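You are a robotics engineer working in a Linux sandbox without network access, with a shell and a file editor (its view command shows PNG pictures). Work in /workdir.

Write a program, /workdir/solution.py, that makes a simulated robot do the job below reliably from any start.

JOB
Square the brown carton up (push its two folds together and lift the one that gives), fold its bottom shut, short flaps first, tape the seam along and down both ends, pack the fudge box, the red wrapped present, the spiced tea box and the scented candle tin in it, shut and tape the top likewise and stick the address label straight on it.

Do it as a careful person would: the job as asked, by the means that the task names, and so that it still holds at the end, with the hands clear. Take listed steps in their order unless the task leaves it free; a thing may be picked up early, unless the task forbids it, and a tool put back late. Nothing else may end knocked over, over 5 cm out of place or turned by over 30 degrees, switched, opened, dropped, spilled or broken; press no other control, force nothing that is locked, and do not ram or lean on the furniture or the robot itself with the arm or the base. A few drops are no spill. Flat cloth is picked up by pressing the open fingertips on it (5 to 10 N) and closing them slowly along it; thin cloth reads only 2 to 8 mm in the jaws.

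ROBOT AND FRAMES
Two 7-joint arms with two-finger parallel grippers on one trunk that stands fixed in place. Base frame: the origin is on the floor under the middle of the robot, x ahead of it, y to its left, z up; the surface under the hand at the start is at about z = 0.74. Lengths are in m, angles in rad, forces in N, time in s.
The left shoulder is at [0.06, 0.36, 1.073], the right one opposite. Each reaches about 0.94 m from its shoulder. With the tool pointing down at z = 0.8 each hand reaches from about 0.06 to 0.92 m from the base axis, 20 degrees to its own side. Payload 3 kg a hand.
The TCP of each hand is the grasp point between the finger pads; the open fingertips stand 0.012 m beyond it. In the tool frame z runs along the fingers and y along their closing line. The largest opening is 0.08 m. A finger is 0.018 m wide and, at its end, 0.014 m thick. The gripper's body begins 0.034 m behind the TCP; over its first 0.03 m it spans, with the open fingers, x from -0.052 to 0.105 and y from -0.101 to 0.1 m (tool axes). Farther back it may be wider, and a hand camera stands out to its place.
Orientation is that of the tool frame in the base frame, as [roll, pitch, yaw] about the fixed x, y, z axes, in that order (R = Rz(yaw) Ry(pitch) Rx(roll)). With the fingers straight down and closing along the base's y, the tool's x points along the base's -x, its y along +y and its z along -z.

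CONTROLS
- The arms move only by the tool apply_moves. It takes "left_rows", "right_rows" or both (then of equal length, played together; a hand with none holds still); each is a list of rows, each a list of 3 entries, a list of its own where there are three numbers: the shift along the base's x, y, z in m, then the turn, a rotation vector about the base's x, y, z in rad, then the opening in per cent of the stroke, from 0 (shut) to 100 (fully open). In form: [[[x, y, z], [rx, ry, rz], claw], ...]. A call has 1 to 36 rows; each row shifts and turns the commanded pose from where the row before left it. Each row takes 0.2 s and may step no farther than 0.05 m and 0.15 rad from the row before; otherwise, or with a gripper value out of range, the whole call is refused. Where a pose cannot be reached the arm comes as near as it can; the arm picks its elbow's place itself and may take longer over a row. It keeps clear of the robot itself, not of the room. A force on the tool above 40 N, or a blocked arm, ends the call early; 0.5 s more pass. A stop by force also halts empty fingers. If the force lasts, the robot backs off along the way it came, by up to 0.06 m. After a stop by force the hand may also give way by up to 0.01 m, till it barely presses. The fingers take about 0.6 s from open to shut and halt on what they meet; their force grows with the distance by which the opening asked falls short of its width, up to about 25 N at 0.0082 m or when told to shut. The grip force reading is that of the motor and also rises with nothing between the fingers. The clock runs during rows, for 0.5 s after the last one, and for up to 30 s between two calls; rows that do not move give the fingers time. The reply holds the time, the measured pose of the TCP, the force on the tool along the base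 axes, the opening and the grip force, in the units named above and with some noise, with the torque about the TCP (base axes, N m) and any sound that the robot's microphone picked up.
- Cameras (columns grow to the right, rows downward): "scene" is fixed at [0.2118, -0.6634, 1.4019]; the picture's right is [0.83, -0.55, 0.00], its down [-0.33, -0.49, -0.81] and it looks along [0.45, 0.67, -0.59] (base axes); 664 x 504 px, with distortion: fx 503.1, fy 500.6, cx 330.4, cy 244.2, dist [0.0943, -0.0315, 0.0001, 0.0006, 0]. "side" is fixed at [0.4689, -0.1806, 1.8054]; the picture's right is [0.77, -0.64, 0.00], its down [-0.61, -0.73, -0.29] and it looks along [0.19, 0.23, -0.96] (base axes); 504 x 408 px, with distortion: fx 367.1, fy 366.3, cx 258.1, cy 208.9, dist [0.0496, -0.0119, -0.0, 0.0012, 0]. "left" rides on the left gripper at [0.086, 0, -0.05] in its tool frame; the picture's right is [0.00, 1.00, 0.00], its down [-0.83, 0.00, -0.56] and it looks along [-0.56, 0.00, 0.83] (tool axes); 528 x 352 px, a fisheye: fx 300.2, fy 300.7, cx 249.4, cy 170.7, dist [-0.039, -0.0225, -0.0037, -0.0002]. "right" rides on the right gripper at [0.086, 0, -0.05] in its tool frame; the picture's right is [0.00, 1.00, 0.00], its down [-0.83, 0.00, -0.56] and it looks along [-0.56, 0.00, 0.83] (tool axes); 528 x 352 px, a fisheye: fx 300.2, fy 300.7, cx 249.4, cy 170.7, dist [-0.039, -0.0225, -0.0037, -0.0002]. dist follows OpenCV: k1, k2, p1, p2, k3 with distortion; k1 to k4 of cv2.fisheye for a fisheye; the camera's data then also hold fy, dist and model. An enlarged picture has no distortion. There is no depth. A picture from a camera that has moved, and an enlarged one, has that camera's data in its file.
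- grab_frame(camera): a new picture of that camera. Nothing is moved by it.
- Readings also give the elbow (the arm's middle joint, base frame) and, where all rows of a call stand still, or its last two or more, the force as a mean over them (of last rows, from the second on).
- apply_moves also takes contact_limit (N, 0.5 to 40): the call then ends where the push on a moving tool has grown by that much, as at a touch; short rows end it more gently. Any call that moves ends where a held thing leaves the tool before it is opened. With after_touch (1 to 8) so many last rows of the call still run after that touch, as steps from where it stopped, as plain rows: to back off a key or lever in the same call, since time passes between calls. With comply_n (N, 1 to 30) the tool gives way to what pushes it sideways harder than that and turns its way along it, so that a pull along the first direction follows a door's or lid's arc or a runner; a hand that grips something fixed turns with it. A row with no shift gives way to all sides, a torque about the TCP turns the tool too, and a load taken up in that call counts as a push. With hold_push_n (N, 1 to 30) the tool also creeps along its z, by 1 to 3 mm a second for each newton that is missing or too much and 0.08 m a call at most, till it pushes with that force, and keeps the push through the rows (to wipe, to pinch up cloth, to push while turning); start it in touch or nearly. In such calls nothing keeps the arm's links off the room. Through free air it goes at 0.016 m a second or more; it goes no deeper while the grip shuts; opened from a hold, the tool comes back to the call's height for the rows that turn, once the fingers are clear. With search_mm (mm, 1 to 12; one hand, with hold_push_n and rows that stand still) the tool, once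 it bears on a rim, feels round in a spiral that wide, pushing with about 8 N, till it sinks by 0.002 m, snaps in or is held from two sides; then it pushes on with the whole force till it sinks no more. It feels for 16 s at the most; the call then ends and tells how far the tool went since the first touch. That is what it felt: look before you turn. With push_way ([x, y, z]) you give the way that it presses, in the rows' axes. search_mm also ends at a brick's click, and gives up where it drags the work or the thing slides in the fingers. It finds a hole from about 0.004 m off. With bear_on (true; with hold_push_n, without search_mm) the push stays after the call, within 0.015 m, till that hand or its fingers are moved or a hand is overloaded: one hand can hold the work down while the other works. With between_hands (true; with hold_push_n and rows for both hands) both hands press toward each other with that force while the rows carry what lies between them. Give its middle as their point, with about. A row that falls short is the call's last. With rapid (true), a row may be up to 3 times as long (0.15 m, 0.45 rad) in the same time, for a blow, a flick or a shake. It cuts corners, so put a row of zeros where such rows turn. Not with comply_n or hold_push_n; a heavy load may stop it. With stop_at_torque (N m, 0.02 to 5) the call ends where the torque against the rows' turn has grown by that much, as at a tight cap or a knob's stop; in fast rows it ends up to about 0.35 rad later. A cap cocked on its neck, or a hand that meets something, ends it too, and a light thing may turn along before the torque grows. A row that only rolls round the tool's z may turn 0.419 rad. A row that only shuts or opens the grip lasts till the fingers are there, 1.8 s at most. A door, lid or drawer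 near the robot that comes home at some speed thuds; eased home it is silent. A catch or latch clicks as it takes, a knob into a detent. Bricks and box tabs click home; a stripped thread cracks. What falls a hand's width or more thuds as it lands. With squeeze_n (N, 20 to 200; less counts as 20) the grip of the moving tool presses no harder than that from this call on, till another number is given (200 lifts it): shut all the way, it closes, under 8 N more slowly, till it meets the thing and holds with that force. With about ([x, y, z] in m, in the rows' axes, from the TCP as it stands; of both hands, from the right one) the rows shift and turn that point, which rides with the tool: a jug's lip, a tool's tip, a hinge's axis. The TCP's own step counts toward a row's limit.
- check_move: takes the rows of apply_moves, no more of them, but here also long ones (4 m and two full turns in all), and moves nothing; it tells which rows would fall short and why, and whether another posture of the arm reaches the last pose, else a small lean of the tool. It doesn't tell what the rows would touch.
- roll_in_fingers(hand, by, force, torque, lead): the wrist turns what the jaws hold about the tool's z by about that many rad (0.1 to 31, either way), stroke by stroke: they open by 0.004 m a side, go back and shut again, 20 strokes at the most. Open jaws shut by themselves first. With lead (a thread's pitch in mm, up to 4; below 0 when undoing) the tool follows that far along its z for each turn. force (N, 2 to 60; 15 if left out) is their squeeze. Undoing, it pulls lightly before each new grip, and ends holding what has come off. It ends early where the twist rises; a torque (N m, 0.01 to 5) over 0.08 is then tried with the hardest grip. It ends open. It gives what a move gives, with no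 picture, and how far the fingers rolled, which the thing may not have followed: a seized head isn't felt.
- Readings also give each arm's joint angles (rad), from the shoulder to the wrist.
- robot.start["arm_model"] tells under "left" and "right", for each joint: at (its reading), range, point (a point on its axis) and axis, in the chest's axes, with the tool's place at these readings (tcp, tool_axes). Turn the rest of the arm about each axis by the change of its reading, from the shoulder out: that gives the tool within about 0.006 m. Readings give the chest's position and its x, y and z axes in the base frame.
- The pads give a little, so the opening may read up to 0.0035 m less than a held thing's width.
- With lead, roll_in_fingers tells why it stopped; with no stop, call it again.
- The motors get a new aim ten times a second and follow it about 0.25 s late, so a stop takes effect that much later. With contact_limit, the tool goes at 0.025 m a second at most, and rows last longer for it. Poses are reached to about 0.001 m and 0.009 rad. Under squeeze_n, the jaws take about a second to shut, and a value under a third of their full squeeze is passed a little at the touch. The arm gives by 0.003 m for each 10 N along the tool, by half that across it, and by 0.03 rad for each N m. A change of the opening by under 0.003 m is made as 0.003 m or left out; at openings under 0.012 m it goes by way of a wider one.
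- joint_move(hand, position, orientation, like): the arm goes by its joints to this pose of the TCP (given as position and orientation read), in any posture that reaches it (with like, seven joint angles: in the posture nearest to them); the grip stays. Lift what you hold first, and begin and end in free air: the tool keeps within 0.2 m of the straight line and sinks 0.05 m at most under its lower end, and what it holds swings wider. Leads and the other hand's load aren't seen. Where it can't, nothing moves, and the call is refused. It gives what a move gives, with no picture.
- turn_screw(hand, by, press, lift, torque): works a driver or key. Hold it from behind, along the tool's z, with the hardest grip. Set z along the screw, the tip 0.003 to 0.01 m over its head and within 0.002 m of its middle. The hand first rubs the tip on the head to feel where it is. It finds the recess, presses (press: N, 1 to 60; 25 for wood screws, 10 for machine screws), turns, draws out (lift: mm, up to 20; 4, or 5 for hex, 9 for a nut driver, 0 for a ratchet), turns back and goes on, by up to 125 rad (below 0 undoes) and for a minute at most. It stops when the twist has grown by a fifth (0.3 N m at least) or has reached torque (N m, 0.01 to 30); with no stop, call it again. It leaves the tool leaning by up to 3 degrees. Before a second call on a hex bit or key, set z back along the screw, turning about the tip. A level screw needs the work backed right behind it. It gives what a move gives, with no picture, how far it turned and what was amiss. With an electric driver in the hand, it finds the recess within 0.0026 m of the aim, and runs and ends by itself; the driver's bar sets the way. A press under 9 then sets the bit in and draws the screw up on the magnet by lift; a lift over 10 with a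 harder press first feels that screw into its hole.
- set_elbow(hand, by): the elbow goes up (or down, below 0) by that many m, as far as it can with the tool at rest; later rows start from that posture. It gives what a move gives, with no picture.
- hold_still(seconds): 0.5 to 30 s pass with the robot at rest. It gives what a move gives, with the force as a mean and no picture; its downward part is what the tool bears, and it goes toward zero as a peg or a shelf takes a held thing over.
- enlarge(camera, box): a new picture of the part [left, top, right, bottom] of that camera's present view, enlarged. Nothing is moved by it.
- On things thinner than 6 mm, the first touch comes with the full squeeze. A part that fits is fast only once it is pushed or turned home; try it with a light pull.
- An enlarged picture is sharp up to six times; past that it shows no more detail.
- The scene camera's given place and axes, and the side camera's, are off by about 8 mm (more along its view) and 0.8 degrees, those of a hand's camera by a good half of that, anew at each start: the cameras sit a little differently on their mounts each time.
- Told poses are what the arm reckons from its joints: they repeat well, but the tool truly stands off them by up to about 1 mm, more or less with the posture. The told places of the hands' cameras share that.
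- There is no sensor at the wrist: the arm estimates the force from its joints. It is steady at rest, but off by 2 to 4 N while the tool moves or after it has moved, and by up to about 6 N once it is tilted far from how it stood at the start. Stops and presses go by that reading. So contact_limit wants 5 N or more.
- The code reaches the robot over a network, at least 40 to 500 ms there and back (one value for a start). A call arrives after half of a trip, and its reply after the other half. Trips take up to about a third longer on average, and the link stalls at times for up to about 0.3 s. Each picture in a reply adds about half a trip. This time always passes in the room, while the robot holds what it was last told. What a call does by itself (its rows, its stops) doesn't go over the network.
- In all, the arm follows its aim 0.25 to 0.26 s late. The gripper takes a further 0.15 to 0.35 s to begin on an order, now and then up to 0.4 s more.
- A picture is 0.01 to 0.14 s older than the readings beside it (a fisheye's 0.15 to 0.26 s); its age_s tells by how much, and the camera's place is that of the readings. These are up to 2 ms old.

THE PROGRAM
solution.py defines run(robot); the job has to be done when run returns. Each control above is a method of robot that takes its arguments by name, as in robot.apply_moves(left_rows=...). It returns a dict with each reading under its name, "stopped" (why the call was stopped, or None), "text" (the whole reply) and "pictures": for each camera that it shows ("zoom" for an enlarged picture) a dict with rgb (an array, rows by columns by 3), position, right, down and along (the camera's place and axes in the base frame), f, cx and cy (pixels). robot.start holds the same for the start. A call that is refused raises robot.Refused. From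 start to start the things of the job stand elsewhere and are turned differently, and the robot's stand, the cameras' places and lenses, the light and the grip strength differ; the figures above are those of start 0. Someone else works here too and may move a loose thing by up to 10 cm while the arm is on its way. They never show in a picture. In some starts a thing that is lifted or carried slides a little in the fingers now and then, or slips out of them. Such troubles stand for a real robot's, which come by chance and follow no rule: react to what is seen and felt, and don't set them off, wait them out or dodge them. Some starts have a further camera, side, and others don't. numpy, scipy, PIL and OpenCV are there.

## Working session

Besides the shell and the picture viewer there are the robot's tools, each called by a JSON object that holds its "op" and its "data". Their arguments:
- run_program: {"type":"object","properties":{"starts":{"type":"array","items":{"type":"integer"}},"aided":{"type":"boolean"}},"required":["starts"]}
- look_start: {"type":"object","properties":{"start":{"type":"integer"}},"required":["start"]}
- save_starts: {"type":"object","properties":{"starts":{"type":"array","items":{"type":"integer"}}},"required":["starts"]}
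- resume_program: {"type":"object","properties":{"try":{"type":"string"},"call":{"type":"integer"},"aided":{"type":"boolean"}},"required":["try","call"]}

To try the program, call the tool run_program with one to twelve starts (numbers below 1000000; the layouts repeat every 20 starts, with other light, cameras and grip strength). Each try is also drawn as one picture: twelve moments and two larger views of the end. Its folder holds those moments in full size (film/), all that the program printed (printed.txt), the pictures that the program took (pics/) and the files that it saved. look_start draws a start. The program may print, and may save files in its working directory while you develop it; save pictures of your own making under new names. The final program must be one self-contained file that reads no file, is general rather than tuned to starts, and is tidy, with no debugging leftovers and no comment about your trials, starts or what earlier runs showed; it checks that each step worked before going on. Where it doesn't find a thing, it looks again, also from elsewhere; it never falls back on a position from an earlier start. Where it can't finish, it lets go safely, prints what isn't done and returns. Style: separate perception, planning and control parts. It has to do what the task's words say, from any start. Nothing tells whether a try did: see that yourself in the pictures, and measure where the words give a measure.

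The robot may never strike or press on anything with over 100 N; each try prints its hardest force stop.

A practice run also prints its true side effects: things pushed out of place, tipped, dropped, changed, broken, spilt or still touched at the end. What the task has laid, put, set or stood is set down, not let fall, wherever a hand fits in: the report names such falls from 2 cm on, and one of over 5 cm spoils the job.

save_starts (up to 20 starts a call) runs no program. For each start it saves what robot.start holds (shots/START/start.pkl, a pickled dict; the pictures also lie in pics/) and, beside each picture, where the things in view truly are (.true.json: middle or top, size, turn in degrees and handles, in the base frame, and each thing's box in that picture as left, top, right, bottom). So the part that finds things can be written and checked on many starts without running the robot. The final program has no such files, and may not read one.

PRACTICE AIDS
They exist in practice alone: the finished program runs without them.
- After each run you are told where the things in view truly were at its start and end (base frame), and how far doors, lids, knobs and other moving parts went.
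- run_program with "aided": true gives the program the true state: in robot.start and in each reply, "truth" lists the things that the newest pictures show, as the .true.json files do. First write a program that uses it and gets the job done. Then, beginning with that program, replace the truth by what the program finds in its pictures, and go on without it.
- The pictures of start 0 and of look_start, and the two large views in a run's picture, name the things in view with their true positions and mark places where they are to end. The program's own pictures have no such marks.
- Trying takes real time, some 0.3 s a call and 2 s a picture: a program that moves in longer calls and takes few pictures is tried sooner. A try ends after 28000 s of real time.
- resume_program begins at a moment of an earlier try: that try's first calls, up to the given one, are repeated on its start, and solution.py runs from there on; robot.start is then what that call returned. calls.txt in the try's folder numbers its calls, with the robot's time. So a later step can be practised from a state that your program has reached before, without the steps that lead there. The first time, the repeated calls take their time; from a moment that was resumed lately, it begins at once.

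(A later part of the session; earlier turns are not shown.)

```bash
cd /workdir && cat src/30_plan.py
```

```text
# ======================================================================== planning

FLAT_PLACE = Place((0.57, -0.105, TABLE), 0)          # clear of the mat and the tape gun
BOTTOM_PLACE = Place((0.615, -0.087, TABLE), -10.5)   # where both arms reach all of the upturned carton
TOP_PLACE = Place((0.586, -0.09, TABLE), -10)         # and all of the upright one
SQUARING_TURN = 4                                     # of the carton, as its bottom flaps pull it square
TRAVEL_HEIGHT = 1.08


def look_pose(target, distance, bearing, tilt=26):
    """A hand whose camera sees `target` above the fingers, looking along `bearing`."""
    sight = sin(tilt) * heading(bearing) - cos(tilt) * Z
    R = rot(Z, bearing) @ rot(Y, 26 - tilt) @ DOWN
    return Pose(np.asarray(target) - distance * sight - R @ CAMERA_AT, R, 100)


def carton_looks(middle, distance=0.41):
    """Ways for both hands to look at the carton, the best first."""
    return [{hand: look_pose(middle, distance + farther, -bearing * SIDE[hand], tilt) for hand in HANDS}
            for farther, bearing, tilt in ((0, 65, 31), (0.04, 40, 38))]


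def thing_looks(thing, place):
    """Ways to look at a thing on the table, the best first."""
    if thing == FLAT:
        return carton_looks(place.p, 0.48)
    hand, distance, tilt = {GUN: ('right', 0.34, 20), LABEL: ('left', 0.24, 26)}.get(thing, ('left', 0.33, 26))
    tilt += np.interp(place.p[0], [0.78, 0.96], [0, 22])
    return [{hand: look_pose(place.p, distance + farther, -bearing * SIDE[hand], tilt)}
            for farther, bearing in ((0, 0), (0.04, 45), (0.06, -30))]


def table_looks():
    """Views of the whole table from differently turned hands."""
    targets = {hand: TABLE_MIDDLE + [-0.02, -0.07 + 0.29 * SIDE[hand], 0.04] for hand in HANDS}
    sides = [{hand: look_pose(targets[hand], distance, bearing - 10 * SIDE[hand], tilt) for hand in HANDS}
             for bearing, tilt, distance in ((0, 48, 0.40), (50, 26, 0.36), (10, 8, 0.36), (-20, 22, 0.42), (-55, 30, 0.35))]
    return sides + carton_looks(TABLE_MIDDLE - [0.05, 0.1, 0], 0.48)[:1]


def tape_looks(carton):
    """Each hand looks at one end wall."""
    return {'left': look_pose(carton.at(-0.11, 0, -0.03), 0.27, -50, 55),
            'right': look_pose(carton.at(0.11, 0, -0.03), 0.27, 115, 50)}


def held_looks(carton):
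    """Ways for the right hand to look at the carton while the left one holds it shut."""
    return [look_pose(carton.at(0.02, 0, -0.04), 0.38, bearing, tilt) for bearing, tilt in ((112, 42), (85, 48))]


def park_pose(hand):
    return Pose(np.array([0.5, -0.04 + 0.36 * SIDE[hand], TRAVEL_HEIGHT]), rot(Z, -45 * SIDE[hand]) @ DOWN)


def drag_poses(flat, lift=0.0):
    """Both hands' fingertips pressed on the flat carton, whose folds run along u."""
    return {hand: Pose(flat.at(0, 0.01 + 0.11 * SIDE[hand], 0.0192 + lift),
                       tool_axes(-Z, SIDE[hand] * flat.v), 70) for hand in HANDS}


# opening angle, rise of the left fold, squeeze, lean of the left and of the right hand
SQUARING = ((0, 0, .012, -10, 2), (1, 1, .012, -10, 2), (2, 2, .012, -10, 2), (4, 4, .012, -10, 2),
            (8, 8, .012, -10, 2), (15, 12, .008, -5, 2), (25, 15, .003, 0, 5), (40, 16, 0, 10, 10),
            (60, 24, 0, 20, 20), (75, 30, 0, 35, 30), (90, 34, 0, 45, 35))
OVERBEND = 0.0425   # each hand's way past square, from where the folds spring back to square
FOLD_HOLD = 0.012    # the folds are held this far from their middle, towards the bottom flaps


def fold_poses(flat, opened, rise, squeeze, left_lean, right_lean):
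    """The fingers' sides against the two folds while the carton rocks on the crease between them."""
    crease = flat.at(-FOLD_HOLD, -0.035)
    fall = opened - rise
    contact = {'left': crease + (0.22 * cos(rise) + 0.001 - squeeze) * flat.v + (0.0055 + 0.22 * sin(rise)) * Z,
               'right': crease - (0.15 * cos(fall) - squeeze) * flat.v + (0.005 + 0.15 * sin(fall)) * Z}
    poses = {}
    for hand, lean, depth in (('left', left_lean, 0.006), ('right', right_lean, 0.0045)):
        R = rot(flat.u, -SIDE[hand] * lean) @ tool_axes(-Z, SIDE[hand] * flat.v)
        poses[hand] = Pose(contact[hand] - R @ [-0.009, 0, TIP - depth], R, 48)
    return poses


def upending(flat):
    """Hand poses that lift the opened carton and stand it on its top flaps, and its middle then."""
    held = fold_poses(flat, *SQUARING[-1])
    axis = flat.at(-FOLD_HOLD, -0.006, 0.129)
    standing = TABLE + FLAP + WALL / 2 + FOLD_HOLD - axis[2]
    path = []
    for turn, rise in ((0, 0.045), (30, 0.055), (60, 0.05), (90, 0.035), (90, standing)):
        Q = rot(flat.v, turn)
        path.append({hand: Pose(axis + Q @ (pose.p - axis) + rise * Z - 0.008 * SIDE[hand] * flat.v, Q @ pose.R)
                     for hand, pose in held.items()})
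    return path, axis


def flap_pinch(carton):
    return Pose(carton.hinge('left')[0] + 0.062 * Z, tool_axes(-Z, -carton.u), 45)


def flap_touch(carton, flap, angle, outside, lean, along=0.0, gap=0.0, grip=70, splay=0.0, overlap=0.018):
    """Fingers that lean outwards and touch a flap near its edge, from outside or from inside.

    `splay` leans the hand to its left as well, away from the other arm."""
    hinge, inward = carton.hinge(flap)
    side = 1 if outside else -1
    reach = sin(angle) * inward + cos(angle) * Z
    face = sin(angle) * Z - cos(angle) * inward
    shaft = cos(lean) * Z - sin(lean) * inward
    out = -cos(lean) * inward - sin(lean) * Z
    if side * (angle + lean) < 0:
        tip = hinge + FLAP * reach + side * (0.0108 + gap) * out - overlap * shaft
    else:
        tip = hinge + (FLAP - overlap) * reach + side * (0.0108 + gap) * face
    return Pose(tip + 0.004 * shaft + along * carton.u, rot(out, splay) @ tool_axes(-shaft, out), grip)


def angles_between(start, end, step=12):
    return np.linspace(start, end, int(abs(end - start) / step) + 2)


def flap_sweep(carton, flap, start, end, outside, lean, **options):
    return [flap_touch(carton, flap, a, outside, lean, **options) for a in angles_between(start, end)]


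def short_flap_push(carton, flap, angle, gap=0.0):
    lean, splay = np.interp(angle, [-10, 50], [4, 22]), np.interp(angle, [-50, -10], [10, 0])
    overlap = np.interp(angle, [-50, -10, 10, 60], [0.018, 0.009, 0.009, 0.018])
    return flap_touch(carton, flap, angle, True, lean, gap=gap, splay=splay, overlap=overlap)


def crease_press(carton, flap, angle):
    """Fingertips that press a short flap past shut, so that it springs back less."""
    hinge, inward = carton.hinge(flap)
    depth = 0.024
    corner = hinge + (depth + 0.002) / np.tan(np.radians(angle - 90)) * inward - depth * Z
    R = tool_axes(-cos(16) * Z + sin(16) * inward, -inward)
    return Pose(corner - R @ [0.009, 0, TIP], R, 70)


def short_flap_hold(carton):
    """The gripper's body lies across both short flaps, leaving room for the right flap."""
    return Pose(carton.at(0, 0.036, -0.040), tool_axes(-Z, carton.v), 0)


HOLD_AT = -0.082    # where along the seam the left hand holds the long flaps down


def left_flap_push(carton, angle, gap=0.0):
    """Shut fingers behind the left flap, turned so that they can open across the seam afterwards."""
    hinge, inward = carton.hinge('left')
    lean = np.interp(angle, [-60, 20], [22, 0])
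    reach = sin(angle) * inward + cos(angle) * Z
    face = sin(angle) * Z - cos(angle) * inward
    shaft = cos(lean) * Z - sin(lean) * inward
    out = -cos(lean) * inward - sin(lean) * Z
    if angle < -lean:
        tip = hinge + FLAP * reach + (0.016 + gap) * out - 0.016 * shaft
    else:
        tip = hinge + (FLAP - 0.018) * reach + 0.0058 * face + 0.010 * out
    return Pose(tip + 0.008 * shaft + HOLD_AT * carton.u, tool_axes(-shaft, -carton.u), 0)


def seam_hold(carton, across, lift, grip):
    """Fingertips that part across the seam, with the hand leaning out over the near end."""
    R = rot(carton.v, -28) @ tool_axes(-Z, -carton.u)
    return Pose(carton.at(HOLD_AT - 0.009, across, BOARD / 2 + lift) - R @ [0.009, 0, TIP], R, grip)


def top_hold(carton, along, across, lean, lift):
    """Fingertips on the shut flaps, with the hand leaning out of the tape gun's way."""
    shaft = cos(lean) * Z + sin(lean) * carton.v
    return Pose(carton.at(along, across, 0.002 + lift) + TIP * shaft, tool_axes(-shaft, carton.v), 60)


# The gun is too nose-heavy for the pads alone, so the hand leans till the handle's end lies under it.
GUN_HOLD = rot(Y, -17.5) @ DOWN


def gun_grasp(gun):
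    return Pose(gun.at(*GUN_GRIP), rot(Z, gun.yaw) @ GUN_HOLD, 55)


def gun_drag(gun, home):
    """Fingertips that press on the gun's hub and slide it home; they turn it late, when it has room."""
    upturned = gun.lie == UPTURNED_GUN
    start, goal = (place.at(GUN_HUB[0], 0 if upturned else GUN_HUB[1], 0.03) for place in (gun, home))
    inward = unit((home.at(-0.04, -0.09) - start) * [1, 1, 0])
    start = start - np.clip(start[0] - 0.915, 0, 0.045) * X
    turn = np.clip(wrap(home.yaw - gun.yaw), -110, 110)
    path = []
    for t in np.linspace(0, 1, 9):
        point = start + t * (goal - start) * [1, 1, 0]
        lean = np.interp(point[0], [0.76, 0.92], [0, 38])
        R = rot(Z, turn * t * t) @ tool_axes(-cos(lean) * Z - sin(lean) * inward, inward)
        path.append(Pose(point - R @ [0.009 * min(1, lean / 10), 0, TIP], R, 32 if upturned else 70))
    return path


def gun_flip(gun, home):
    """Held by the handle's end, the gun swings in the jaws: it is raised till it hangs, turned and laid down again."""
    end, length = np.array([-0.128, 0.0175, 0]), 0.284
    R = rot(Z, gun.yaw) @ DOWN
    raising = [Pose(gun.at(*end) + length * ((1 - cos(a)) * gun.u + sin(a) * Z) - 0.007 * Z, rot(gun.v, -0.6 * a) @ R)
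               for a in range(0, 76, 15)]
    above = raising[-1].p * [1, 1, 0] + (TABLE + length + 0.05) * Z
    turning = [Pose(above, rot(Z, a) @ R) for a in (0, 90, 180 - gun.yaw)]
    goal = Place(home.at(*end * [1, -1, 1]) * [1, 1, 0] + TABLE * Z, 0)
    laying = [Pose(goal.at(along, 0, up), rot(goal.v, -lean) @ tool_axes(-Z, goal.u)) for along, up, lean in
              ((0.22, 0.31, 30), (0.2, 0.27, 30), (0.125, 0.235, 30), (0.055, 0.17, 25), (0.016, 0.095, 15), (0, 0.032, 5))]
    return raising, turning + laying[:1], laying[1:]


def gun_pose(carton, along, up, pitch, wind=0.0, across=0.0):
    """The hand that holds the gun's roller at a point of the seam's plane, nose down by `pitch`.

    The jaws give like a spring about their axis; `wind` turns the hand on, to press with that spring."""
    axes = rot(Z, carton.yaw) @ rot(Y, pitch) @ rot(X, 90)
    return Pose(carton.at(along, across, up) + axes @ (GUN_GRIP - GUN_ROLLER), rot(carton.v, wind) @ axes @ GUN_HOLD)


def gun_upright(carton):
    """The gun is turned nose down low over the free table beside the carton."""
    return gun_pose(carton, 0.16, TABLE + 0.07 - carton.p[2], 86, across=-0.26)


def gun_aside(carton):
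    """After the cut the gun goes round the carton's corner, so that it can be carried back low over the table."""
    return gun_pose(carton, -0.205, TABLE + 0.07 - carton.p[2], 80, across=-0.14)


def gun_path(carton, marks, step):
    path = []
    for a, b in zip(np.array(marks[:-1]), np.array(marks[1:])):
        n = int(np.ceil(max(np.hypot(*(b - a)[:2]) / step, abs(b[2] - a[2]) / 4, abs(b[3] - a[3]) / 1.5, 1)))
        path += [gun_pose(carton, *(a + (b - a) * k / n)) for k in range(1, n + 1)]
    return path


# the roller's way as (along the seam, above the rim, pitch of the gun, wind)
TAPE_READY = (0.142, -0.040, 86, 0)
TAPE_START = [TAPE_READY, (0.122, -0.040, 86, 0), (0.122, -0.040, 86, 8)]
TAPE_UP = [TAPE_START[-1], (0.122, -0.015, 84, 8), (0.121, -0.002, 72, 3), (0.119, 0.007, 64, 1),
           (0.113, 0.011, 62, 0), (0.075, 0.011, 62, 0)]
TAPE_ALONG = [TAPE_UP[-1], (-0.095, 0.011, 62, 0)]


def tape_finish(squeeze):
    """The ways round the near edge, down the wall, through the cut and clear. Weak jaws give more and go deeper."""
    wall, low = np.interp(squeeze, [20, 40], [-0.115, -0.1205]), np.interp(squeeze, [20, 40], [-0.046, -0.060])
    over = [TAPE_ALONG[-1], (-0.136, 0.011, 62, 0), (-0.136, 0.004, 45, 0), (-0.132, -0.002, 16, 0), (-0.122, -0.003, 11, 0)]
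    down = [over[-1], (wall, -0.008, 11, 0), (wall, low, 11, 0)]
    cut = [down[-1], (-0.122, -0.060, 35, 0), (-0.1235, -0.060, 51, 0)]
    leave = [cut[-1], (-0.145, -0.060, 58, 0), (-0.235, -0.050, 80, 0)]
    return over, down, cut, leave


def clamp_poses(carton, height, pitch=12, roll=0, gap=-0.004):
    """Level hands whose fingertips face each other on the long walls, rolled about their common axis."""
    poses = {}
    for hand in HANDS:
        out = SIDE[hand] * carton.v
        R = rot(np.cross(out, Z), pitch) @ rot(carton.v, -roll) @ tool_axes(-out, Z)
        touch = np.array([*carton.p[:2], height]) + (HALF_SHORT + BOARD / 2 + gap) * out
        poses[hand] = Pose(touch + (0.004 + 0.005 * sin(pitch)) * out - 0.008 * R[:, 2], R, 80)
    return poses


# Where an item goes: the hand's place along and across the seam, its lean along the seam (to
# pass the short wall), its lean from the camera's side and how far off its middle the item is held.
Slot = namedtuple('Slot', 'along across lean tilt off_middle')
SLOTS = {FUDGE.name: Slot(0.057, -0.004, 20, 9, 0), PRESENT.name: Slot(-0.057, -0.004, -20, 9, 0),
         TEA.name: Slot(0, -0.006, 0, 8, 0.018), CANDLE.name: Slot(0, 0.042, 0, 20, 0)}
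GRASP_DEPTH = 0.001    # of the TCP below an item's top


def item_grasp(place):
    """`place` is the middle of the item's top; the camera looks along u."""
    item = place.lie
    slot = SLOTS[item.name]
    R = rot(place.v, slot.tilt) @ tool_axes(-Z, -place.u)
    return Pose(place.at(-slot.off_middle, 0, -GRASP_DEPTH), R, 100 * (item.width + 0.026) / STROKE)


def item_release(item, carton):
    slot = SLOTS[item.name]
    R = rot(carton.v, -slot.lean) @ rot(carton.u, slot.tilt) @ tool_axes(-Z, carton.v)
    hang = (item.height - GRASP_DEPTH) * cos(slot.lean) + item.width / 2 * abs(sin(slot.lean))
    height = max(TABLE + 0.009 + hang, 0.793 if slot.lean else 0)
    return Pose(np.array([*carton.at(slot.along, slot.across)[:2], height]), R)


LABEL_BITE = 0.010    # how far in from its end the label is pinched


def label_hand(place, along, up, pitch, grip=None):
    """Fingertips at a point over the label's middle line, closing across the label's face."""
    fingers = cos(pitch) * place.u - sin(pitch) * Z
    return Pose(place.at(along, 0, up) - TIP * fingers, tool_axes(fingers, place.v), grip)


def label_press(place, along, lift, lean, grip):
    shaft = cos(lean) * Z + sin(lean) * place.u
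    return Pose(place.at(along, 0, lift + 0.009 * abs(sin(lean))) + TIP * shaft,
                tool_axes(-shaft, place.u if lean > 0 else -place.u), grip)


def label_place(carton):
    return Place(carton.at(0, 0.035, BOARD / 2), carton.yaw)
```

```bash
cd /workdir && cat src/10_base.py src/22_eyes.py; cat tools/res2.py tools/x.sh tools/ed.py
```

```text
"""Sets up a flat carton, tapes its bottom, packs it, tapes its top and labels it.

Parts: geometry and dimensions, perception (pictures to poses), planning (poses to
hand paths), control (paths to robot calls) and the job, which checks every step.
Lengths are in metres and angles in degrees unless they are named otherwise.
"""
import re
from collections import namedtuple

import cv2
import numpy as np
from scipy import ndimage
from scipy.optimize import least_squares
from scipy.spatial.transform import Rotation

# ======================================================================== geometry

X, Y, Z = np.eye(3)
HANDS = ('left', 'right')
SIDE = {'left': 1, 'right': -1}

Pose = namedtuple('Pose', 'p R grip', defaults=(None, None, None))


def unit(v):
    v = np.asarray(v, float)
    return v / np.linalg.norm(v)


def sin(deg):
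    return np.sin(np.radians(deg))


def cos(deg):
    return np.cos(np.radians(deg))


def heading(deg):
    return np.array([cos(deg), sin(deg), 0.0])


def wrap(angle, period=360, about=0):
    return (angle - about + period / 2) % period - period / 2 + about


def rot(axis, deg):
    return Rotation.from_rotvec(unit(axis) * np.radians(deg)).as_matrix()


def rotvec(R):
    return Rotation.from_matrix(R).as_rotvec()


def tool_axes(fingers, camera_side):
    """The tool frame with its z along `fingers` and its x towards `camera_side`."""
    z = unit(fingers)
    x = unit(camera_side - np.dot(camera_side, z) * z)
    return np.column_stack([x, np.cross(z, x), z])


def shifted(pose, by):
    return pose._replace(p=pose.p + by)


DOWN = tool_axes(-Z, -X)

# ====================================================================== dimensions

TABLE = 0.74
TABLE_MIDDLE, TABLE_REACH = np.array([0.71, 0, TABLE]), (0.28, 0.6)
SHOULDER = {hand: np.array([0.06, 0.36 * SIDE[hand], 1.073]) for hand in HANDS}
ARM_REACH, HAND_LENGTH = 0.785, 0.207      # from the shoulder to the wrist at most, and on to the TCP
TIP = 0.012                                # fingertips beyond the TCP
STROKE = 0.08
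CAMERA_AT = np.array([0.086, 0, -0.05])    # hand camera in the tool frame

HALF_LONG, HALF_SHORT = 0.1118, 0.0768     # carton middle to the middle of its walls
WALL, FLAP, BOARD = 0.101, 0.075, 0.0035
SHORT_DROP = 0.004                         # the short flaps hinge lower than the long ones
RIM_ON_FLAPS = TABLE + FLAP + WALL + 0.0005
RIM_ON_BOTTOM = TABLE + WALL + 0.0015

UPRIGHT, SPREAD, CREASED, SHUT = 0, -63, 63, 90    # the angles at which flaps rest
FLAPS = ('near', 'far', 'left', 'right')
FLAT_SIZE = (0.251, 0.372)

FLAT, GUN, LABEL = 'flat carton', 'tape gun', 'address label'
UPTURNED_GUN = 'upturned tape gun'

GUN_HEIGHT = 0.769                         # mid-plane of the lying tape gun
GUN_GRIP = np.array([-0.041, -0.017, 0])   # in the gun's frame
GUN_ROLLER = np.array([0.141, -0.050, 0])
GUN_HUB = np.array([0.0367, 0.010, 0.024])
HANDLE_WIDTH = 0.022
TAPE_WIDTH = 0.048

LABEL_SIZE = (0.114, 0.076)
LABEL_HEIGHT = 0.815
MAT_TOP = TABLE + 0.006

Item = namedtuple('Item', 'name length width height round')
FUDGE = Item('fudge box', 0.075, 0.044, 0.030, False)
PRESENT = Item('red wrapped present', 0.070, 0.046, 0.034, False)
TEA = Item('spiced tea box', 0.066, 0.046, 0.038, False)
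CANDLE = Item('scented candle tin', 0.052, 0.052, 0.037, True)
ITEMS = (FUDGE, PRESENT, TEA, CANDLE)


def lies_of(thing):
    """The ways in which a thing can lie."""
    if thing == GUN:
        return [GUN, UPTURNED_GUN]
    if isinstance(thing, Item) and not thing.round:
        _, length, width, height, _ = thing
        return [thing, thing._replace(width=height, height=width), thing._replace(length=width, width=height, height=length)]
    return [thing]


class Place:
    """A point with a level heading: u points along the heading and v to its left.

    `lie` tells how the thing at that place lies."""

    def __init__(self, p, yaw, lie=None):
        self.p, self.yaw, self.lie = np.asarray(p, float), float(yaw), lie
        self.u, self.v = heading(yaw), heading(yaw + 90)

    def at(self, along=0.0, across=0.0, up=0.0):
        return self.p + along * self.u + across * self.v + up * Z

    def local(self, point):
        d = np.asarray(point) - self.p
        return np.stack([d @ self.u, d @ self.v, d @ Z], -1)


class Carton(Place):
    """A standing carton: p is the middle of its upper rim and u runs along the seam.

    The upper flaps are 'near', 'far' (short) and 'left', 'right' (long). A flap's angle
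    is 0 upright, 90 shut and below 0 when it is spread outwards."""

    def __init__(self, p, yaw, shear=0.0, flaps=None):
        super().__init__(p, yaw)
        self.shear, self.flaps = shear, dict(flaps or dict.fromkeys(FLAPS, UPRIGHT))

    def hinge(self, flap):
        """The middle of a flap's hinge and the level direction into the carton."""
        side, ahead = HALF_SHORT * heading(self.yaw + 90 + self.shear), heading(self.yaw + self.shear)
        return {'left': (self.p + side, -self.v),
                'right': (self.p - side, self.v),
                'near': (self.at(-HALF_LONG, 0, -SHORT_DROP), ahead),
                'far': (self.at(HALF_LONG, 0, -SHORT_DROP), -ahead)}[flap]

    def is_shut(self):
        return min(self.flaps.values()) > 80

    def squared(self, share=1.0):
        """The same carton with that share of its shear taken out."""
        return Carton(self.p, self.yaw + 0.3 * share * self.shear, (1 - share) * self.shear, self.flaps)



ITEM_COLOURS = {FUDGE.name: is_cream, PRESENT.name: is_red, TEA.name: is_green, CANDLE.name: is_blue}
# How a thing is searched for: its model, the height of its frame, how unsure that is and its range of yaw.
Target = namedtuple('Target', 'model level depth swing')


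def target_of(thing):
    if thing == FLAT:
        return Target(Model(lambda: sheet_shape(*FLAT_SIZE), is_card), TABLE + 2 * BOARD, 0.002, 90)
    if thing == GUN:
        return Target(Model(gun_shape, is_red), GUN_HEIGHT, 0.001, 180)
    if thing == UPTURNED_GUN:
        return Target(Model(upturned_gun_shape, is_red), GUN_HEIGHT - 0.002, 0.002, 180)
    if thing == LABEL:
        return Target(Model(label_shape, is_white), LABEL_HEIGHT, 0.002, 75)
    shape = tin_shape(thing.width) if thing.round else box_shape(thing.length, thing.width, thing.height)
    return Target(Model(lambda: shape, ITEM_COLOURS[thing.name]), MAT_TOP - 0.002 + thing.height, 0.002,
                  0 if thing.round else 90)


class Eyes:
    """Takes pictures with the hand cameras and turns them into places."""

    def __init__(self, arms):
        self.arms = arms
        self.mounts, self.whites = dict.fromkeys(HANDS, np.zeros(6)), dict.fromkeys(HANDS, np.zeros(3))

    def view(self, hand, picture=None):
        return View(hand, picture or self.arms.picture(hand), self.mounts[hand], self.whites[hand])

    def calibrate(self, views):
        """Learns each camera's mount and white from these views and returns them corrected."""
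        self.mounts = find_mounts(views)
        for hand in HANDS:
            self.whites[hand] = table_white([self.view(hand, view.picture) for view in views if view.hand == hand])
        return [self.view(view.hand, view.picture) for view in views]

    @staticmethod
    def find(views, lies, near=None, reach=0.14, swing=180, level=None, least=0.69):
        """The place of a thing that lies in one of these ways, or None; without `near` the whole table is searched."""
        middle, yaw, reach = (near.p, near.yaw * (swing < 90), reach) if near else (TABLE_MIDDLE, 0, TABLE_REACH)
        sightings = {}
        for lie in lies:
            target = target_of(lie)
            sighting = locate(views, target.model, (*middle[:2], level or target.level, yaw),
                              (0.01, 0.01, target.depth, min(5, target.swing)), reach, min(swing, target.swing))
            if convincing(sighting, least):
                sightings[lie] = sighting
        if not sightings:
            return None
        lie = max(sightings, key=lambda lie: merit(sightings[lie]))
        x, y, z, yaw = sightings[lie].pose
        if isinstance(lie, Item):
            return Place((x, y, np.clip(z, TABLE + lie.height, MAT_TOP + lie.height)), yaw, lie)
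        return Place((x, y, TABLE if lie == FLAT else level or target_of(lie).level), yaw, lie)

    @staticmethod
    def carton(views, near):
        """The standing carton or None; `near` is how it is expected to be."""
        height = near.p[2] - TABLE
        flapped = Model(lambda *joints: carton_shape(height, *joints), is_card)
        taped = Model(lambda *joints: taped_shape(height, *joints), is_card)
        guess = (*near.p, near.yaw, near.shear, *(near.flaps[name] for name in FLAPS))
        spread = (0.01, 0.01, 0.002, 5, 5, *[3 if near.is_shut() else 10] * 4)
        for reach, swing in ((0.03, 15), (0.13, 90)):
            best = locate(views, flapped, guess, spread, reach, swing)
            best = rescan(views, flapped, best, spread, (7, 8, 5, 6), range(-90, 91, 4))
            if near.is_shut():
                box = locate(views, taped, (*guess[:5], 0), (*spread[:5], 0.004), reach, swing)
                best = max(best, box._replace(pose=np.array([*box.pose[:5], *[SHUT] * 4])), key=merit)
            if convincing(best):
                return Carton((*best.pose[:2], near.p[2]), *best.pose[3:5], zip(FLAPS, best.pose[5:]))
        return None

    @staticmethod
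    def bare_parts(views, carton):
        """Where the tape, which is more orange than the card beside it, is missing."""
        def taped_share(line, views):
            taped = np.zeros(len(line), bool)
            for view in views:
                pixels = view.project(np.array(line) + np.outer([0, -0.048, 0.048], carton.v)[:, None])
                orange = view.sample(view.colour, pixels)[..., :2].sum(-1)
                taped |= view.shows(pixels).all(0) & (orange[0] - orange[1:].mean(0) > 0.14)
            return taped.mean()

        parts = {'seam': taped_share([carton.at(along, 0, BOARD / 2) for along in np.linspace(-0.1, 0.1, 15)], views)}
        for name, end in (('near end', -1), ('far end', 1)):
            line = [carton.at(end * (HALF_LONG + BOARD / 2), 0, -down) for down in np.linspace(0.01, 0.034, 5)]
            parts[name] = taped_share(line, [view for view in views if end * carton.local(view.p)[0] > HALF_LONG + 0.05])
        return [name for name, share in parts.items() if share < 0.75]

    @staticmethod
    def is_inside(views, item, carton):
        """Whether a patch of the item's colour shows within the carton's walls."""
        step = 0.004
        along, across = np.meshgrid(np.arange(-0.104, 0.105, step), np.arange(-0.068, 0.069, step))
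        points = carton.p * [1, 1, 0] + np.outer(along, carton.u) + np.outer(across, carton.v) + (TABLE + 0.04) * Z
        shape = placed(carton_shape(carton.p[2] - TABLE, carton.shear, *(carton.flaps[name] for name in FLAPS)),
                       np.array([*carton.p, carton.yaw]))
        for view in views:
            pixels = view.project(points)
            coloured = ITEM_COLOURS[item.name](*view.sample(view.colour, pixels).T)
            if np.sum(coloured & view.shows(pixels) & ~hidden(view, shape, points)) * step ** 2 > 0.0006:
                return True
        return False
# res2.py run call held_pic top? : state for resuming a run made without the dev build
import sys; sys.path.insert(0,'/workdir/tools'); from Q import *
d,n,pic,top=sys.argv[1],int(sys.argv[2]),[int(x) for x in sys.argv[3].split(',')],int(sys.argv[4]); flaps=eval(sys.argv[5]) if len(sys.argv)>5 else [90]*4
F,V=qsetup(d); m,w=pickle.load(open('/workdir/runs/%s/mounts2.pkl'%d,'rb')); E=Eyes(None); P=(BOTTOM_PLACE,TOP_PLACE)[top]
c=E.carton([V(p) for p in pic],Carton((*P.p[:2],(RIM_ON_FLAPS,RIM_ON_BOTTOM)[top]),P.yaw,0,zip(FLAPS,flaps)))
vs=[V(f) for f in F[:12]]; print('CALL0=%d'%n); print('def restore(job):')
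for k,x in(('mounts',m),('whites',w)): print('    job.eyes.%s={h:np.array(v) for h,v in %r.items()}'%(k,{h:v.tolist() for h,v in x.items()}))
print('    job.carton=Carton(%s,%s,%s,zip(FLAPS,%s))'%(c.p.tolist(),c.yaw,c.shear,[float(c.flaps[f]) for f in FLAPS]))
for nm in 'GUN LABEL FUDGE PRESENT TEA CANDLE'.split():
    p=E.find(vs[-2:]+vs[6:8]+vs[2:4],[eval(nm)]); print('    job.places[%s]=Place(%s,%s,%s)'%(nm,p.p.tolist(),p.yaw,nm))
print('    job.gun_home=job.places[GUN]')
#!/bin/bash
cd /workdir; sed -e 's/ [bflr][Wbt]=-\?[0-9]*//g; s/| C.*t90 gun/gun/; s/L\[[^]]*\] o[0-9.]* //' runs/$1/log.txt | cut -c1-150 | paste -sd' ' | sed 's/ DEPTH/ D/g; s/ \([0-9][0-9]*[0-9] t[0-9]\)/\n\1/g' | cut -c1-170 | grep -E "${2:-heard}"
def sub(f,a,b):
    f='/workdir/src/'+f; s=open(f).read(); assert s.count(a)==1,(f,s.count(a),a); open(f,'w').write(s.replace(a,b))
def between(f,a,b,new):
    f='/workdir/src/'+f; s=open(f).read(); assert s.count(a)==1,(f,s.count(a),a); i=s.index(a); j=s.index(b,i) if b else len(s); open(f,'w').write(s[:i]+new+s[j:])
```

```bash
cd /workdir && cat src/20_percept.py; sed -n 1,140p src/21_fit.py; ls runs | tail -30; cat tools/Q.py
```

```text
# ====================================================================== perception

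CLEAR_ROWS = 256    # below this row a hand camera sees its own fingers
CLEAR_EDGE = 0.04   # change of log colour per pixel


class View:
    """A picture of a hand camera. `mount` is how that camera sits off its told place."""

    def __init__(self, hand, picture, mount=np.zeros(6), white=np.zeros(3)):
        self.hand, self.picture, self.rgb = hand, picture, np.asarray(picture['rgb'], np.uint8)
        self.told_R = Rotation.from_matrix(np.column_stack([picture[k] for k in ('right', 'down', 'along')])).as_matrix()
        self.told_p = np.array(picture['position'], float)
        self.p, self.R = self.placed(mount)
        self.focal = np.array([picture['f'], picture['fy']])
        self.middle = np.array([picture['cx'], picture['cy']])
        self.log = np.log(cv2.GaussianBlur(self.rgb.astype(np.float32), (0, 0), 0.8) + 12) - np.float32(white)
        self.colour = self.log @ np.float32([[1, 0, 0], [-1, 1, 1], [0, -1, 0]])    # red-green, green-blue, light
        gx, gy = (cv2.Sobel(self.colour, -1, *order) * np.float32([1.5, 1.5, 1]) / 8 for order in ((1, 0), (0, 1)))
        # an edge's squared contrast, as a vector at twice the angle of its normal
        self.edges = np.dstack([(gx * gx - gy * gy).sum(-1), (2 * gx * gy).sum(-1)])
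        clipped = self.edges / (np.linalg.norm(self.edges, axis=-1, keepdims=True) + CLEAR_EDGE ** 2)
        self.wide_edges = cv2.GaussianBlur(clipped, (0, 0), 1.8)

    def placed(self, mount):
        return self.told_p + self.told_R @ mount[:3], self.told_R @ Rotation.from_rotvec(mount[3:]).as_matrix()

    def _bend(self, angle):
        k, square = self.picture['dist'], angle * angle
        return 1 + square * (k[0] + square * (k[1] + square * (k[2] + square * k[3])))

    def project(self, points):
        c = (points - self.p) @ self.R
        r = np.hypot(c[..., 0], c[..., 1]) + 1e-9
        angle = np.minimum(np.arctan2(r, c[..., 2]), 1.4)
        return self.middle + self.focal * c[..., :2] * (angle * self._bend(angle) / r)[..., None]

    def sights(self, pixels):
        """Unit rays in the camera's own axes."""
        flat = (pixels - self.middle) / self.focal
        angle = r = np.linalg.norm(flat, axis=-1, keepdims=True) + 1e-9
        for _ in range(8):
            angle = r / self._bend(angle)
        return np.concatenate([flat * np.sin(angle) / r, np.cos(angle)], -1)

    def shows(self, pixels, rows=CLEAR_ROWS):
        x, y = pixels[..., 0], pixels[..., 1]
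        return (x > 3) & (x < self.rgb.shape[1] - 4) & (y > 3) & (y < rows) & (np.hypot(x - 255, y - 171) < 285)

    def trace(self, points, directions):
        """Where points on edges appear, and the edges' normals there."""
        pixels = self.project(points)
        along = self.project(points + 0.001 * directions) - pixels
        return pixels, along[..., ::-1] * [1, -1] / (np.linalg.norm(along, axis=-1, keepdims=True) + 1e-9)

    def sample(self, image, pixels):
        count = pixels.size // 2
        grid = np.zeros((count // 512 + 1, 512, 2), np.float32)
        grid.reshape(-1, 2)[:count] = pixels.reshape(-1, 2)
        values = cv2.remap(image, grid, None, cv2.INTER_LINEAR, borderMode=cv2.BORDER_REPLICATE)
        return values.reshape(-1, *image.shape[2:])[:count].reshape(pixels.shape[:-1] + image.shape[2:])


def keypoints(view):
    grey = cv2.createCLAHE(2.0, (4, 4)).apply(cv2.cvtColor(view.rgb, cv2.COLOR_RGB2GRAY))
    points, looks = cv2.SIFT_create(1500, contrastThreshold=0.02, enable_precise_upscale=True).detectAndCompute(grey, None)
    pixels = np.array([point.pt for point in points])
    keep = view.shows(pixels) & (np.array([point.size for point in points]) < 12)
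    return view.sights(pixels[keep]), np.sqrt(looks[keep] / looks[keep].sum(1, keepdims=True))


def ray_miss(place_a, sights_a, place_b, sights_b):
    """By what angle the rays of two cameras miss each other."""
    base = unit(place_b[0] - place_a[0])
    a, b = sights_a @ place_a[1].T, sights_b @ place_b[1].T
    across_a, across_b = np.cross(base, a), np.cross(base, b)
    return np.sum(across_a * b, -1) / np.sqrt(np.sum(across_a ** 2, -1) + np.sum(across_b ** 2, -1))


def find_mounts(views):
    """The cameras' offsets that make the rays to the same details meet in all pairs of views."""
    details, pairs = [keypoints(view) for view in views], []
    for j, (sights_j, looks_j) in enumerate(details):
        for i, (sights_i, looks_i) in enumerate(details[:j]):
            if np.linalg.norm(views[i].p - views[j].p) < 0.04:
                continue
            likeness = looks_i @ looks_j.T
            order = np.argsort(-likeness, axis=1)[:, :2]
            apart = np.sqrt(np.maximum(2 - 2 * np.take_along_axis(likeness, order, 1), 0))
            good = (apart[:, 0] < 0.75 * apart[:, 1]) & (likeness.argmax(0)[order[:, 0]] == np.arange(len(order)))
            a, b = sights_i[good], sights_j[order[good, 0]]
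            close = np.abs(ray_miss((views[i].p, views[i].R), a, (views[j].p, views[j].R), b)) < 0.05
            pairs.append((i, a[close], j, b[close]))
    spread = np.tile([0.004] * 3 + [0.005] * 3, 2)

    def mounts(x):
        return dict(zip(HANDS, (x * spread).reshape(2, 6)))

    def misfit(x, noise):
        places = [view.placed(mounts(x)[view.hand]) for view in views]
        miss = np.concatenate([ray_miss(places[i], a, places[j], b) for i, a, j, b in pairs]) / noise
        return np.concatenate([np.sign(miss) * np.sqrt(np.log1p(miss ** 2)), x])

    x = np.zeros(12)
    for noise in (0.01, 0.004, 0.0015):
        x = least_squares(misfit, x, args=(noise,), max_nfev=20).x
    return mounts(x)


def table_white(views):
    """The log colour of the grey table top, which serves as these views' white."""
    table = np.stack(np.meshgrid(np.arange(0.46, 0.87, 0.01), np.arange(-0.5, 0.5, 0.01), [TABLE]), -1).reshape(-1, 3)
    colours = []
    for view in views:
        pixels = view.project(table)
        colours.append(view.sample(view.log, pixels[view.shows(pixels)]))
    colours = np.concatenate(colours)
    tint, light = colours[:, 0] - colours[:, 2], colours[:, 1]
    return np.median(colours[(tint < np.median(tint)) & (light > np.percentile(light, 25))], axis=0)


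# A thing's shape in its own frame: edges (start, end) and faces (corner and two sides).
Shape = namedtuple('Shape', 'edges faces')
# A pose is (x, y, z, yaw, *joints); `shape` takes the joints and `coloured` is the thing's colour test.
Model = namedtuple('Model', 'shape coloured')
Sighting = namedtuple('Sighting', 'pose edges colour')


def merit(sighting):
    return sighting.edges * min(sighting.colour, 0.6)


def convincing(sighting, least=0.69):
    return sighting.edges > least and sighting.colour > 0.55


def placed(shape, pose):
    R = rot(Z, pose[3])
    faces = np.asarray(shape.faces, float) @ R.T
    faces[:, 0] += pose[:3]
    return Shape(np.asarray(shape.edges, float) @ R.T + pose[:3], faces)


def edge_points(shape, count):
    """Points along the edges, the edges' directions and the length that each point stands for."""
    start, span = shape.edges[:, 0], shape.edges[:, 1] - shape.edges[:, 0]
    length = np.linalg.norm(span, axis=-1)
    points = start[:, None] + ((np.arange(count) + 0.5) / count)[:, None] * span[:, None]
    return points.reshape(-1, 3), np.repeat(span / length[:, None], count, 0), np.repeat(length / count, count)


def colour_share(views, model, faces, shifts=np.zeros((1, 3))):
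    """For each shift, the share of the faces that shows the thing's colour."""
    spots = (np.array([(1, a, b) for a in (0.2, 0.5, 0.8) for b in (0.2, 0.5, 0.8)]) @ faces).reshape(-1, 3)
    coloured = shown = 0
    for view in views:
        pixels = view.project(spots + shifts[:, None])
        inside = view.shows(pixels)
        coloured += np.sum(inside & model.coloured(*view.sample(view.colour, pixels).transpose(2, 0, 1)), -1)
        shown += inside.sum(-1)
    return coloured / np.maximum(shown, 0.8 * len(spots))


def hidden(view, shape, points):
    corner, a, b = shape.faces.transpose(1, 0, 2)
    normal = np.cross(a, b)
    rays = points - view.p
    share = np.sum((corner - view.p) * normal, -1) / (rays @ normal.T + 1e-12)
    hit = view.p + share[..., None] * rays[:, None] - corner
    s, t = (np.sum(hit * side, -1) / np.sum(normal ** 2, -1) for side in (np.cross(b, normal), np.cross(normal, a)))
    before = (1 - share) * np.linalg.norm(rays, axis=-1, keepdims=True) > 0.003
    return np.any(before & (s > 0) & (s < 1) & (t > 0) & (t < 1), axis=1)


def along_normal(field, normals):
    x, y = normals[..., 0], normals[..., 1]
    return field[..., 0] * (x * x - y * y) + field[..., 1] * 2 * x * y


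def rough_scores(views, model, pose, shifts=np.zeros((1, 3))):
    """How well colours and blurred edges bear out the pose, for each of its shifts."""
    shape = placed(model.shape(*pose[4:]), pose)
    scores = colour_share(views, model, shape.faces[:1], shifts)
    likely = scores > max(0.3, 0.6 * scores.max())
    if not likely.any():
        return 0 * scores
    points, directions, lengths = edge_points(shape, max(2, 60 // len(shape.edges)))
    found = shown = 0
    for view in views:
        free = ~hidden(view, shape, points)
        pixels, normals = view.trace(points[free] + shifts[likely, None], directions[free])
        weights = view.shows(pixels) * lengths[free] / lengths[free].sum()
        found += np.sum(weights * np.maximum(along_normal(view.sample(view.wide_edges, pixels), normals), 0), -1)
        shown += weights.sum(-1)
    scores[likely] = found / (shown + 0.3) * np.minimum(colour_share(views, model, shape.faces, shifts[likely]), 0.7)
    return scores * likely


def edge_offsets(view, pixels, normals, reach):
    """How far off along its normal each point finds an edge, and how strong a one."""
    steps = np.arange(-3 * reach - 1, 3 * reach + 1.01, 0.5)
    field = view.sample(view.edges, pixels[:, None] + steps[:, None] * normals[:, None])
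    contrast = np.maximum(2 * along_normal(field, normals[:, None]) - np.linalg.norm(field, axis=-1), 0)
    peaks = contrast == ndimage.maximum_filter1d(contrast, 3)
    weights = peaks * contrast / (contrast + CLEAR_EDGE ** 2) * np.exp(-0.5 * (steps / reach) ** 2)
    strength = weights.sum(1)
    return weights @ steps / (strength + 1e-9), strength


def refine(views, model, start, spread):
    """Pulls the model's edges onto those of the pictures; `spread` is how unsure `start` is."""
    pose, free = start.copy(), np.flatnonzero(spread)
    for reach in (4, 4, 3, 3, 2, 2, 2, 1.5, 1.5, 1.2, 1.2, 1.2):
        shape = placed(model.shape(*pose[4:]), pose)
        points, directions, lengths = edge_points(shape, 10)
        nudged = np.array([edge_points(placed(model.shape(*p[4:]), p), 10)[0] for p in pose + 0.01 * np.diag(spread)[free]])
        rows, sides, found, shown = [np.eye(len(free))], [(start - pose)[free] / spread[free]], 0, 0
        for view in views:
            pixels, normals = view.trace(points, directions)
            unhidden = ~hidden(view, shape, points)
            seen = view.shows(pixels) & unhidden
            if seen.any():
                offsets, strength = edge_offsets(view, pixels[seen], normals[seen], reach)
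                slopes = np.sum((view.project(nudged[:, seen]) - pixels[seen]) * normals[seen], -1).T / 0.01
                weights = np.sqrt(strength / (strength + 0.15) * lengths[seen] / lengths.mean()) / (1 + reach)
                rows.append(slopes * weights[:, None])
                sides.append(offsets * weights)
                shares = lengths[seen] / lengths[unhidden].sum()
                found, shown = found + (strength > 0.2) @ shares, shown + shares.sum()
        pose[free] += spread[free] * np.linalg.lstsq(np.vstack(rows), np.concatenate(sides), rcond=None)[0]
    return Sighting(pose, found / max(shown, 0.85), colour_share(views, model, shape.faces)[0])


def locate(views, model, guess, spread, reach, swing):
    """The best fit within `reach` (in x and y) and `swing` of the guess."""
    guess, spread = np.array(guess, float), np.array(spread, float)
    shape = model.shape(*guess[4:])
    size = np.linalg.norm(np.array(shape.edges)[..., :2], axis=-1).max()
    step = max(0.018 * min(view.p[2] - guess[2] + 0.02 for view in views), size / 24)
    xs, ys, yaws = (np.arange(-(half // by), half // by + 1) * by
                    for half, by in zip((*np.broadcast_to(reach, 2), swing), (step, step, np.degrees(step / size))))
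    shifts = np.stack(np.meshgrid(xs, ys, [0.0]), -1).reshape(-1, 3)
    # only places near the thing's colour are tried
    middle = np.array([1, 0.5, 0.5]) @ shape.faces[0]
    speck = np.array([level_face(guess[:3] + middle[2] * Z, 0.02, 0.02)])
    coloured = colour_share(views, model, speck, shifts).reshape(len(ys), len(xs)) > 0.3
    near = ndimage.maximum_filter(coloured, 2 * int(np.hypot(*middle[:2]) / step) + 3).ravel()
    sightings = [Sighting(guess, 0, 0)]
    if not near.any():
        return sightings[0]
    poses = guess + np.outer(yaws, np.arange(len(guess)) == 3)
    scores = np.zeros((len(poses), len(shifts)))
    scores[:, near] = [rough_scores(views, model, pose, shifts[near]) for pose in poses]
    tops = ndimage.maximum_filter(scores.reshape(len(yaws), len(ys), len(xs)), 3).reshape(scores.shape)
    for i, j in sorted(np.argwhere((scores == tops) & (scores > 0)), key=lambda peak: -scores[tuple(peak)])[:6]:
        pose = poses[i].copy()
        pose[:3] += shifts[j]
        sightings.append(refine(views, model, pose, spread))
    return max(sightings, key=merit)
080_start61
081_start61
082_start40
082_start46
082_start53
082_start56
082_start60
082_start63
083_start66
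083_start67
083_start68
083_start69
083_start70
083_start71
083_start72
083_start73
083_start74
083_start75
083_start76
083_start77
084_start73
085_start46
086_start46
087_start56
088_start46
089_start46
090_start46
091_start46
092_start66
093_start53
# offline views of a run made without the dev build
import sys; sys.path.insert(0,'/workdir/tools'); from P import *
def qsetup(d):
    F=sorted(glob.glob('/workdir/runs/%s/pics/*.png'%d)); F=[f for f in F if not f.split('/')[-1].startswith('000') and f.endswith(('left.png','right.png'))]
    hand=lambda f:f[:-4].split('_')[-1]
    f='/workdir/runs/%s/mounts2.pkl'%d
    if not os.path.exists(f):
        m=find_mounts([View(hand(x),picture(x)) for x in F[:12]])
        w={h:table_white([View(h,picture(x),m[h]) for x in F[:12] if hand(x)==h]) for h in HANDS}; pickle.dump((m,w),open(f,'wb'))
    m,w=pickle.load(open(f,'rb'))
    def V(x):
        if isinstance(x,int): x=[y for y in F if int(y.split('/')[-1].split('_')[0])==x][0]
        return View(hand(x),picture(x),m[hand(x)],w[hand(x)])
    return F,V
```

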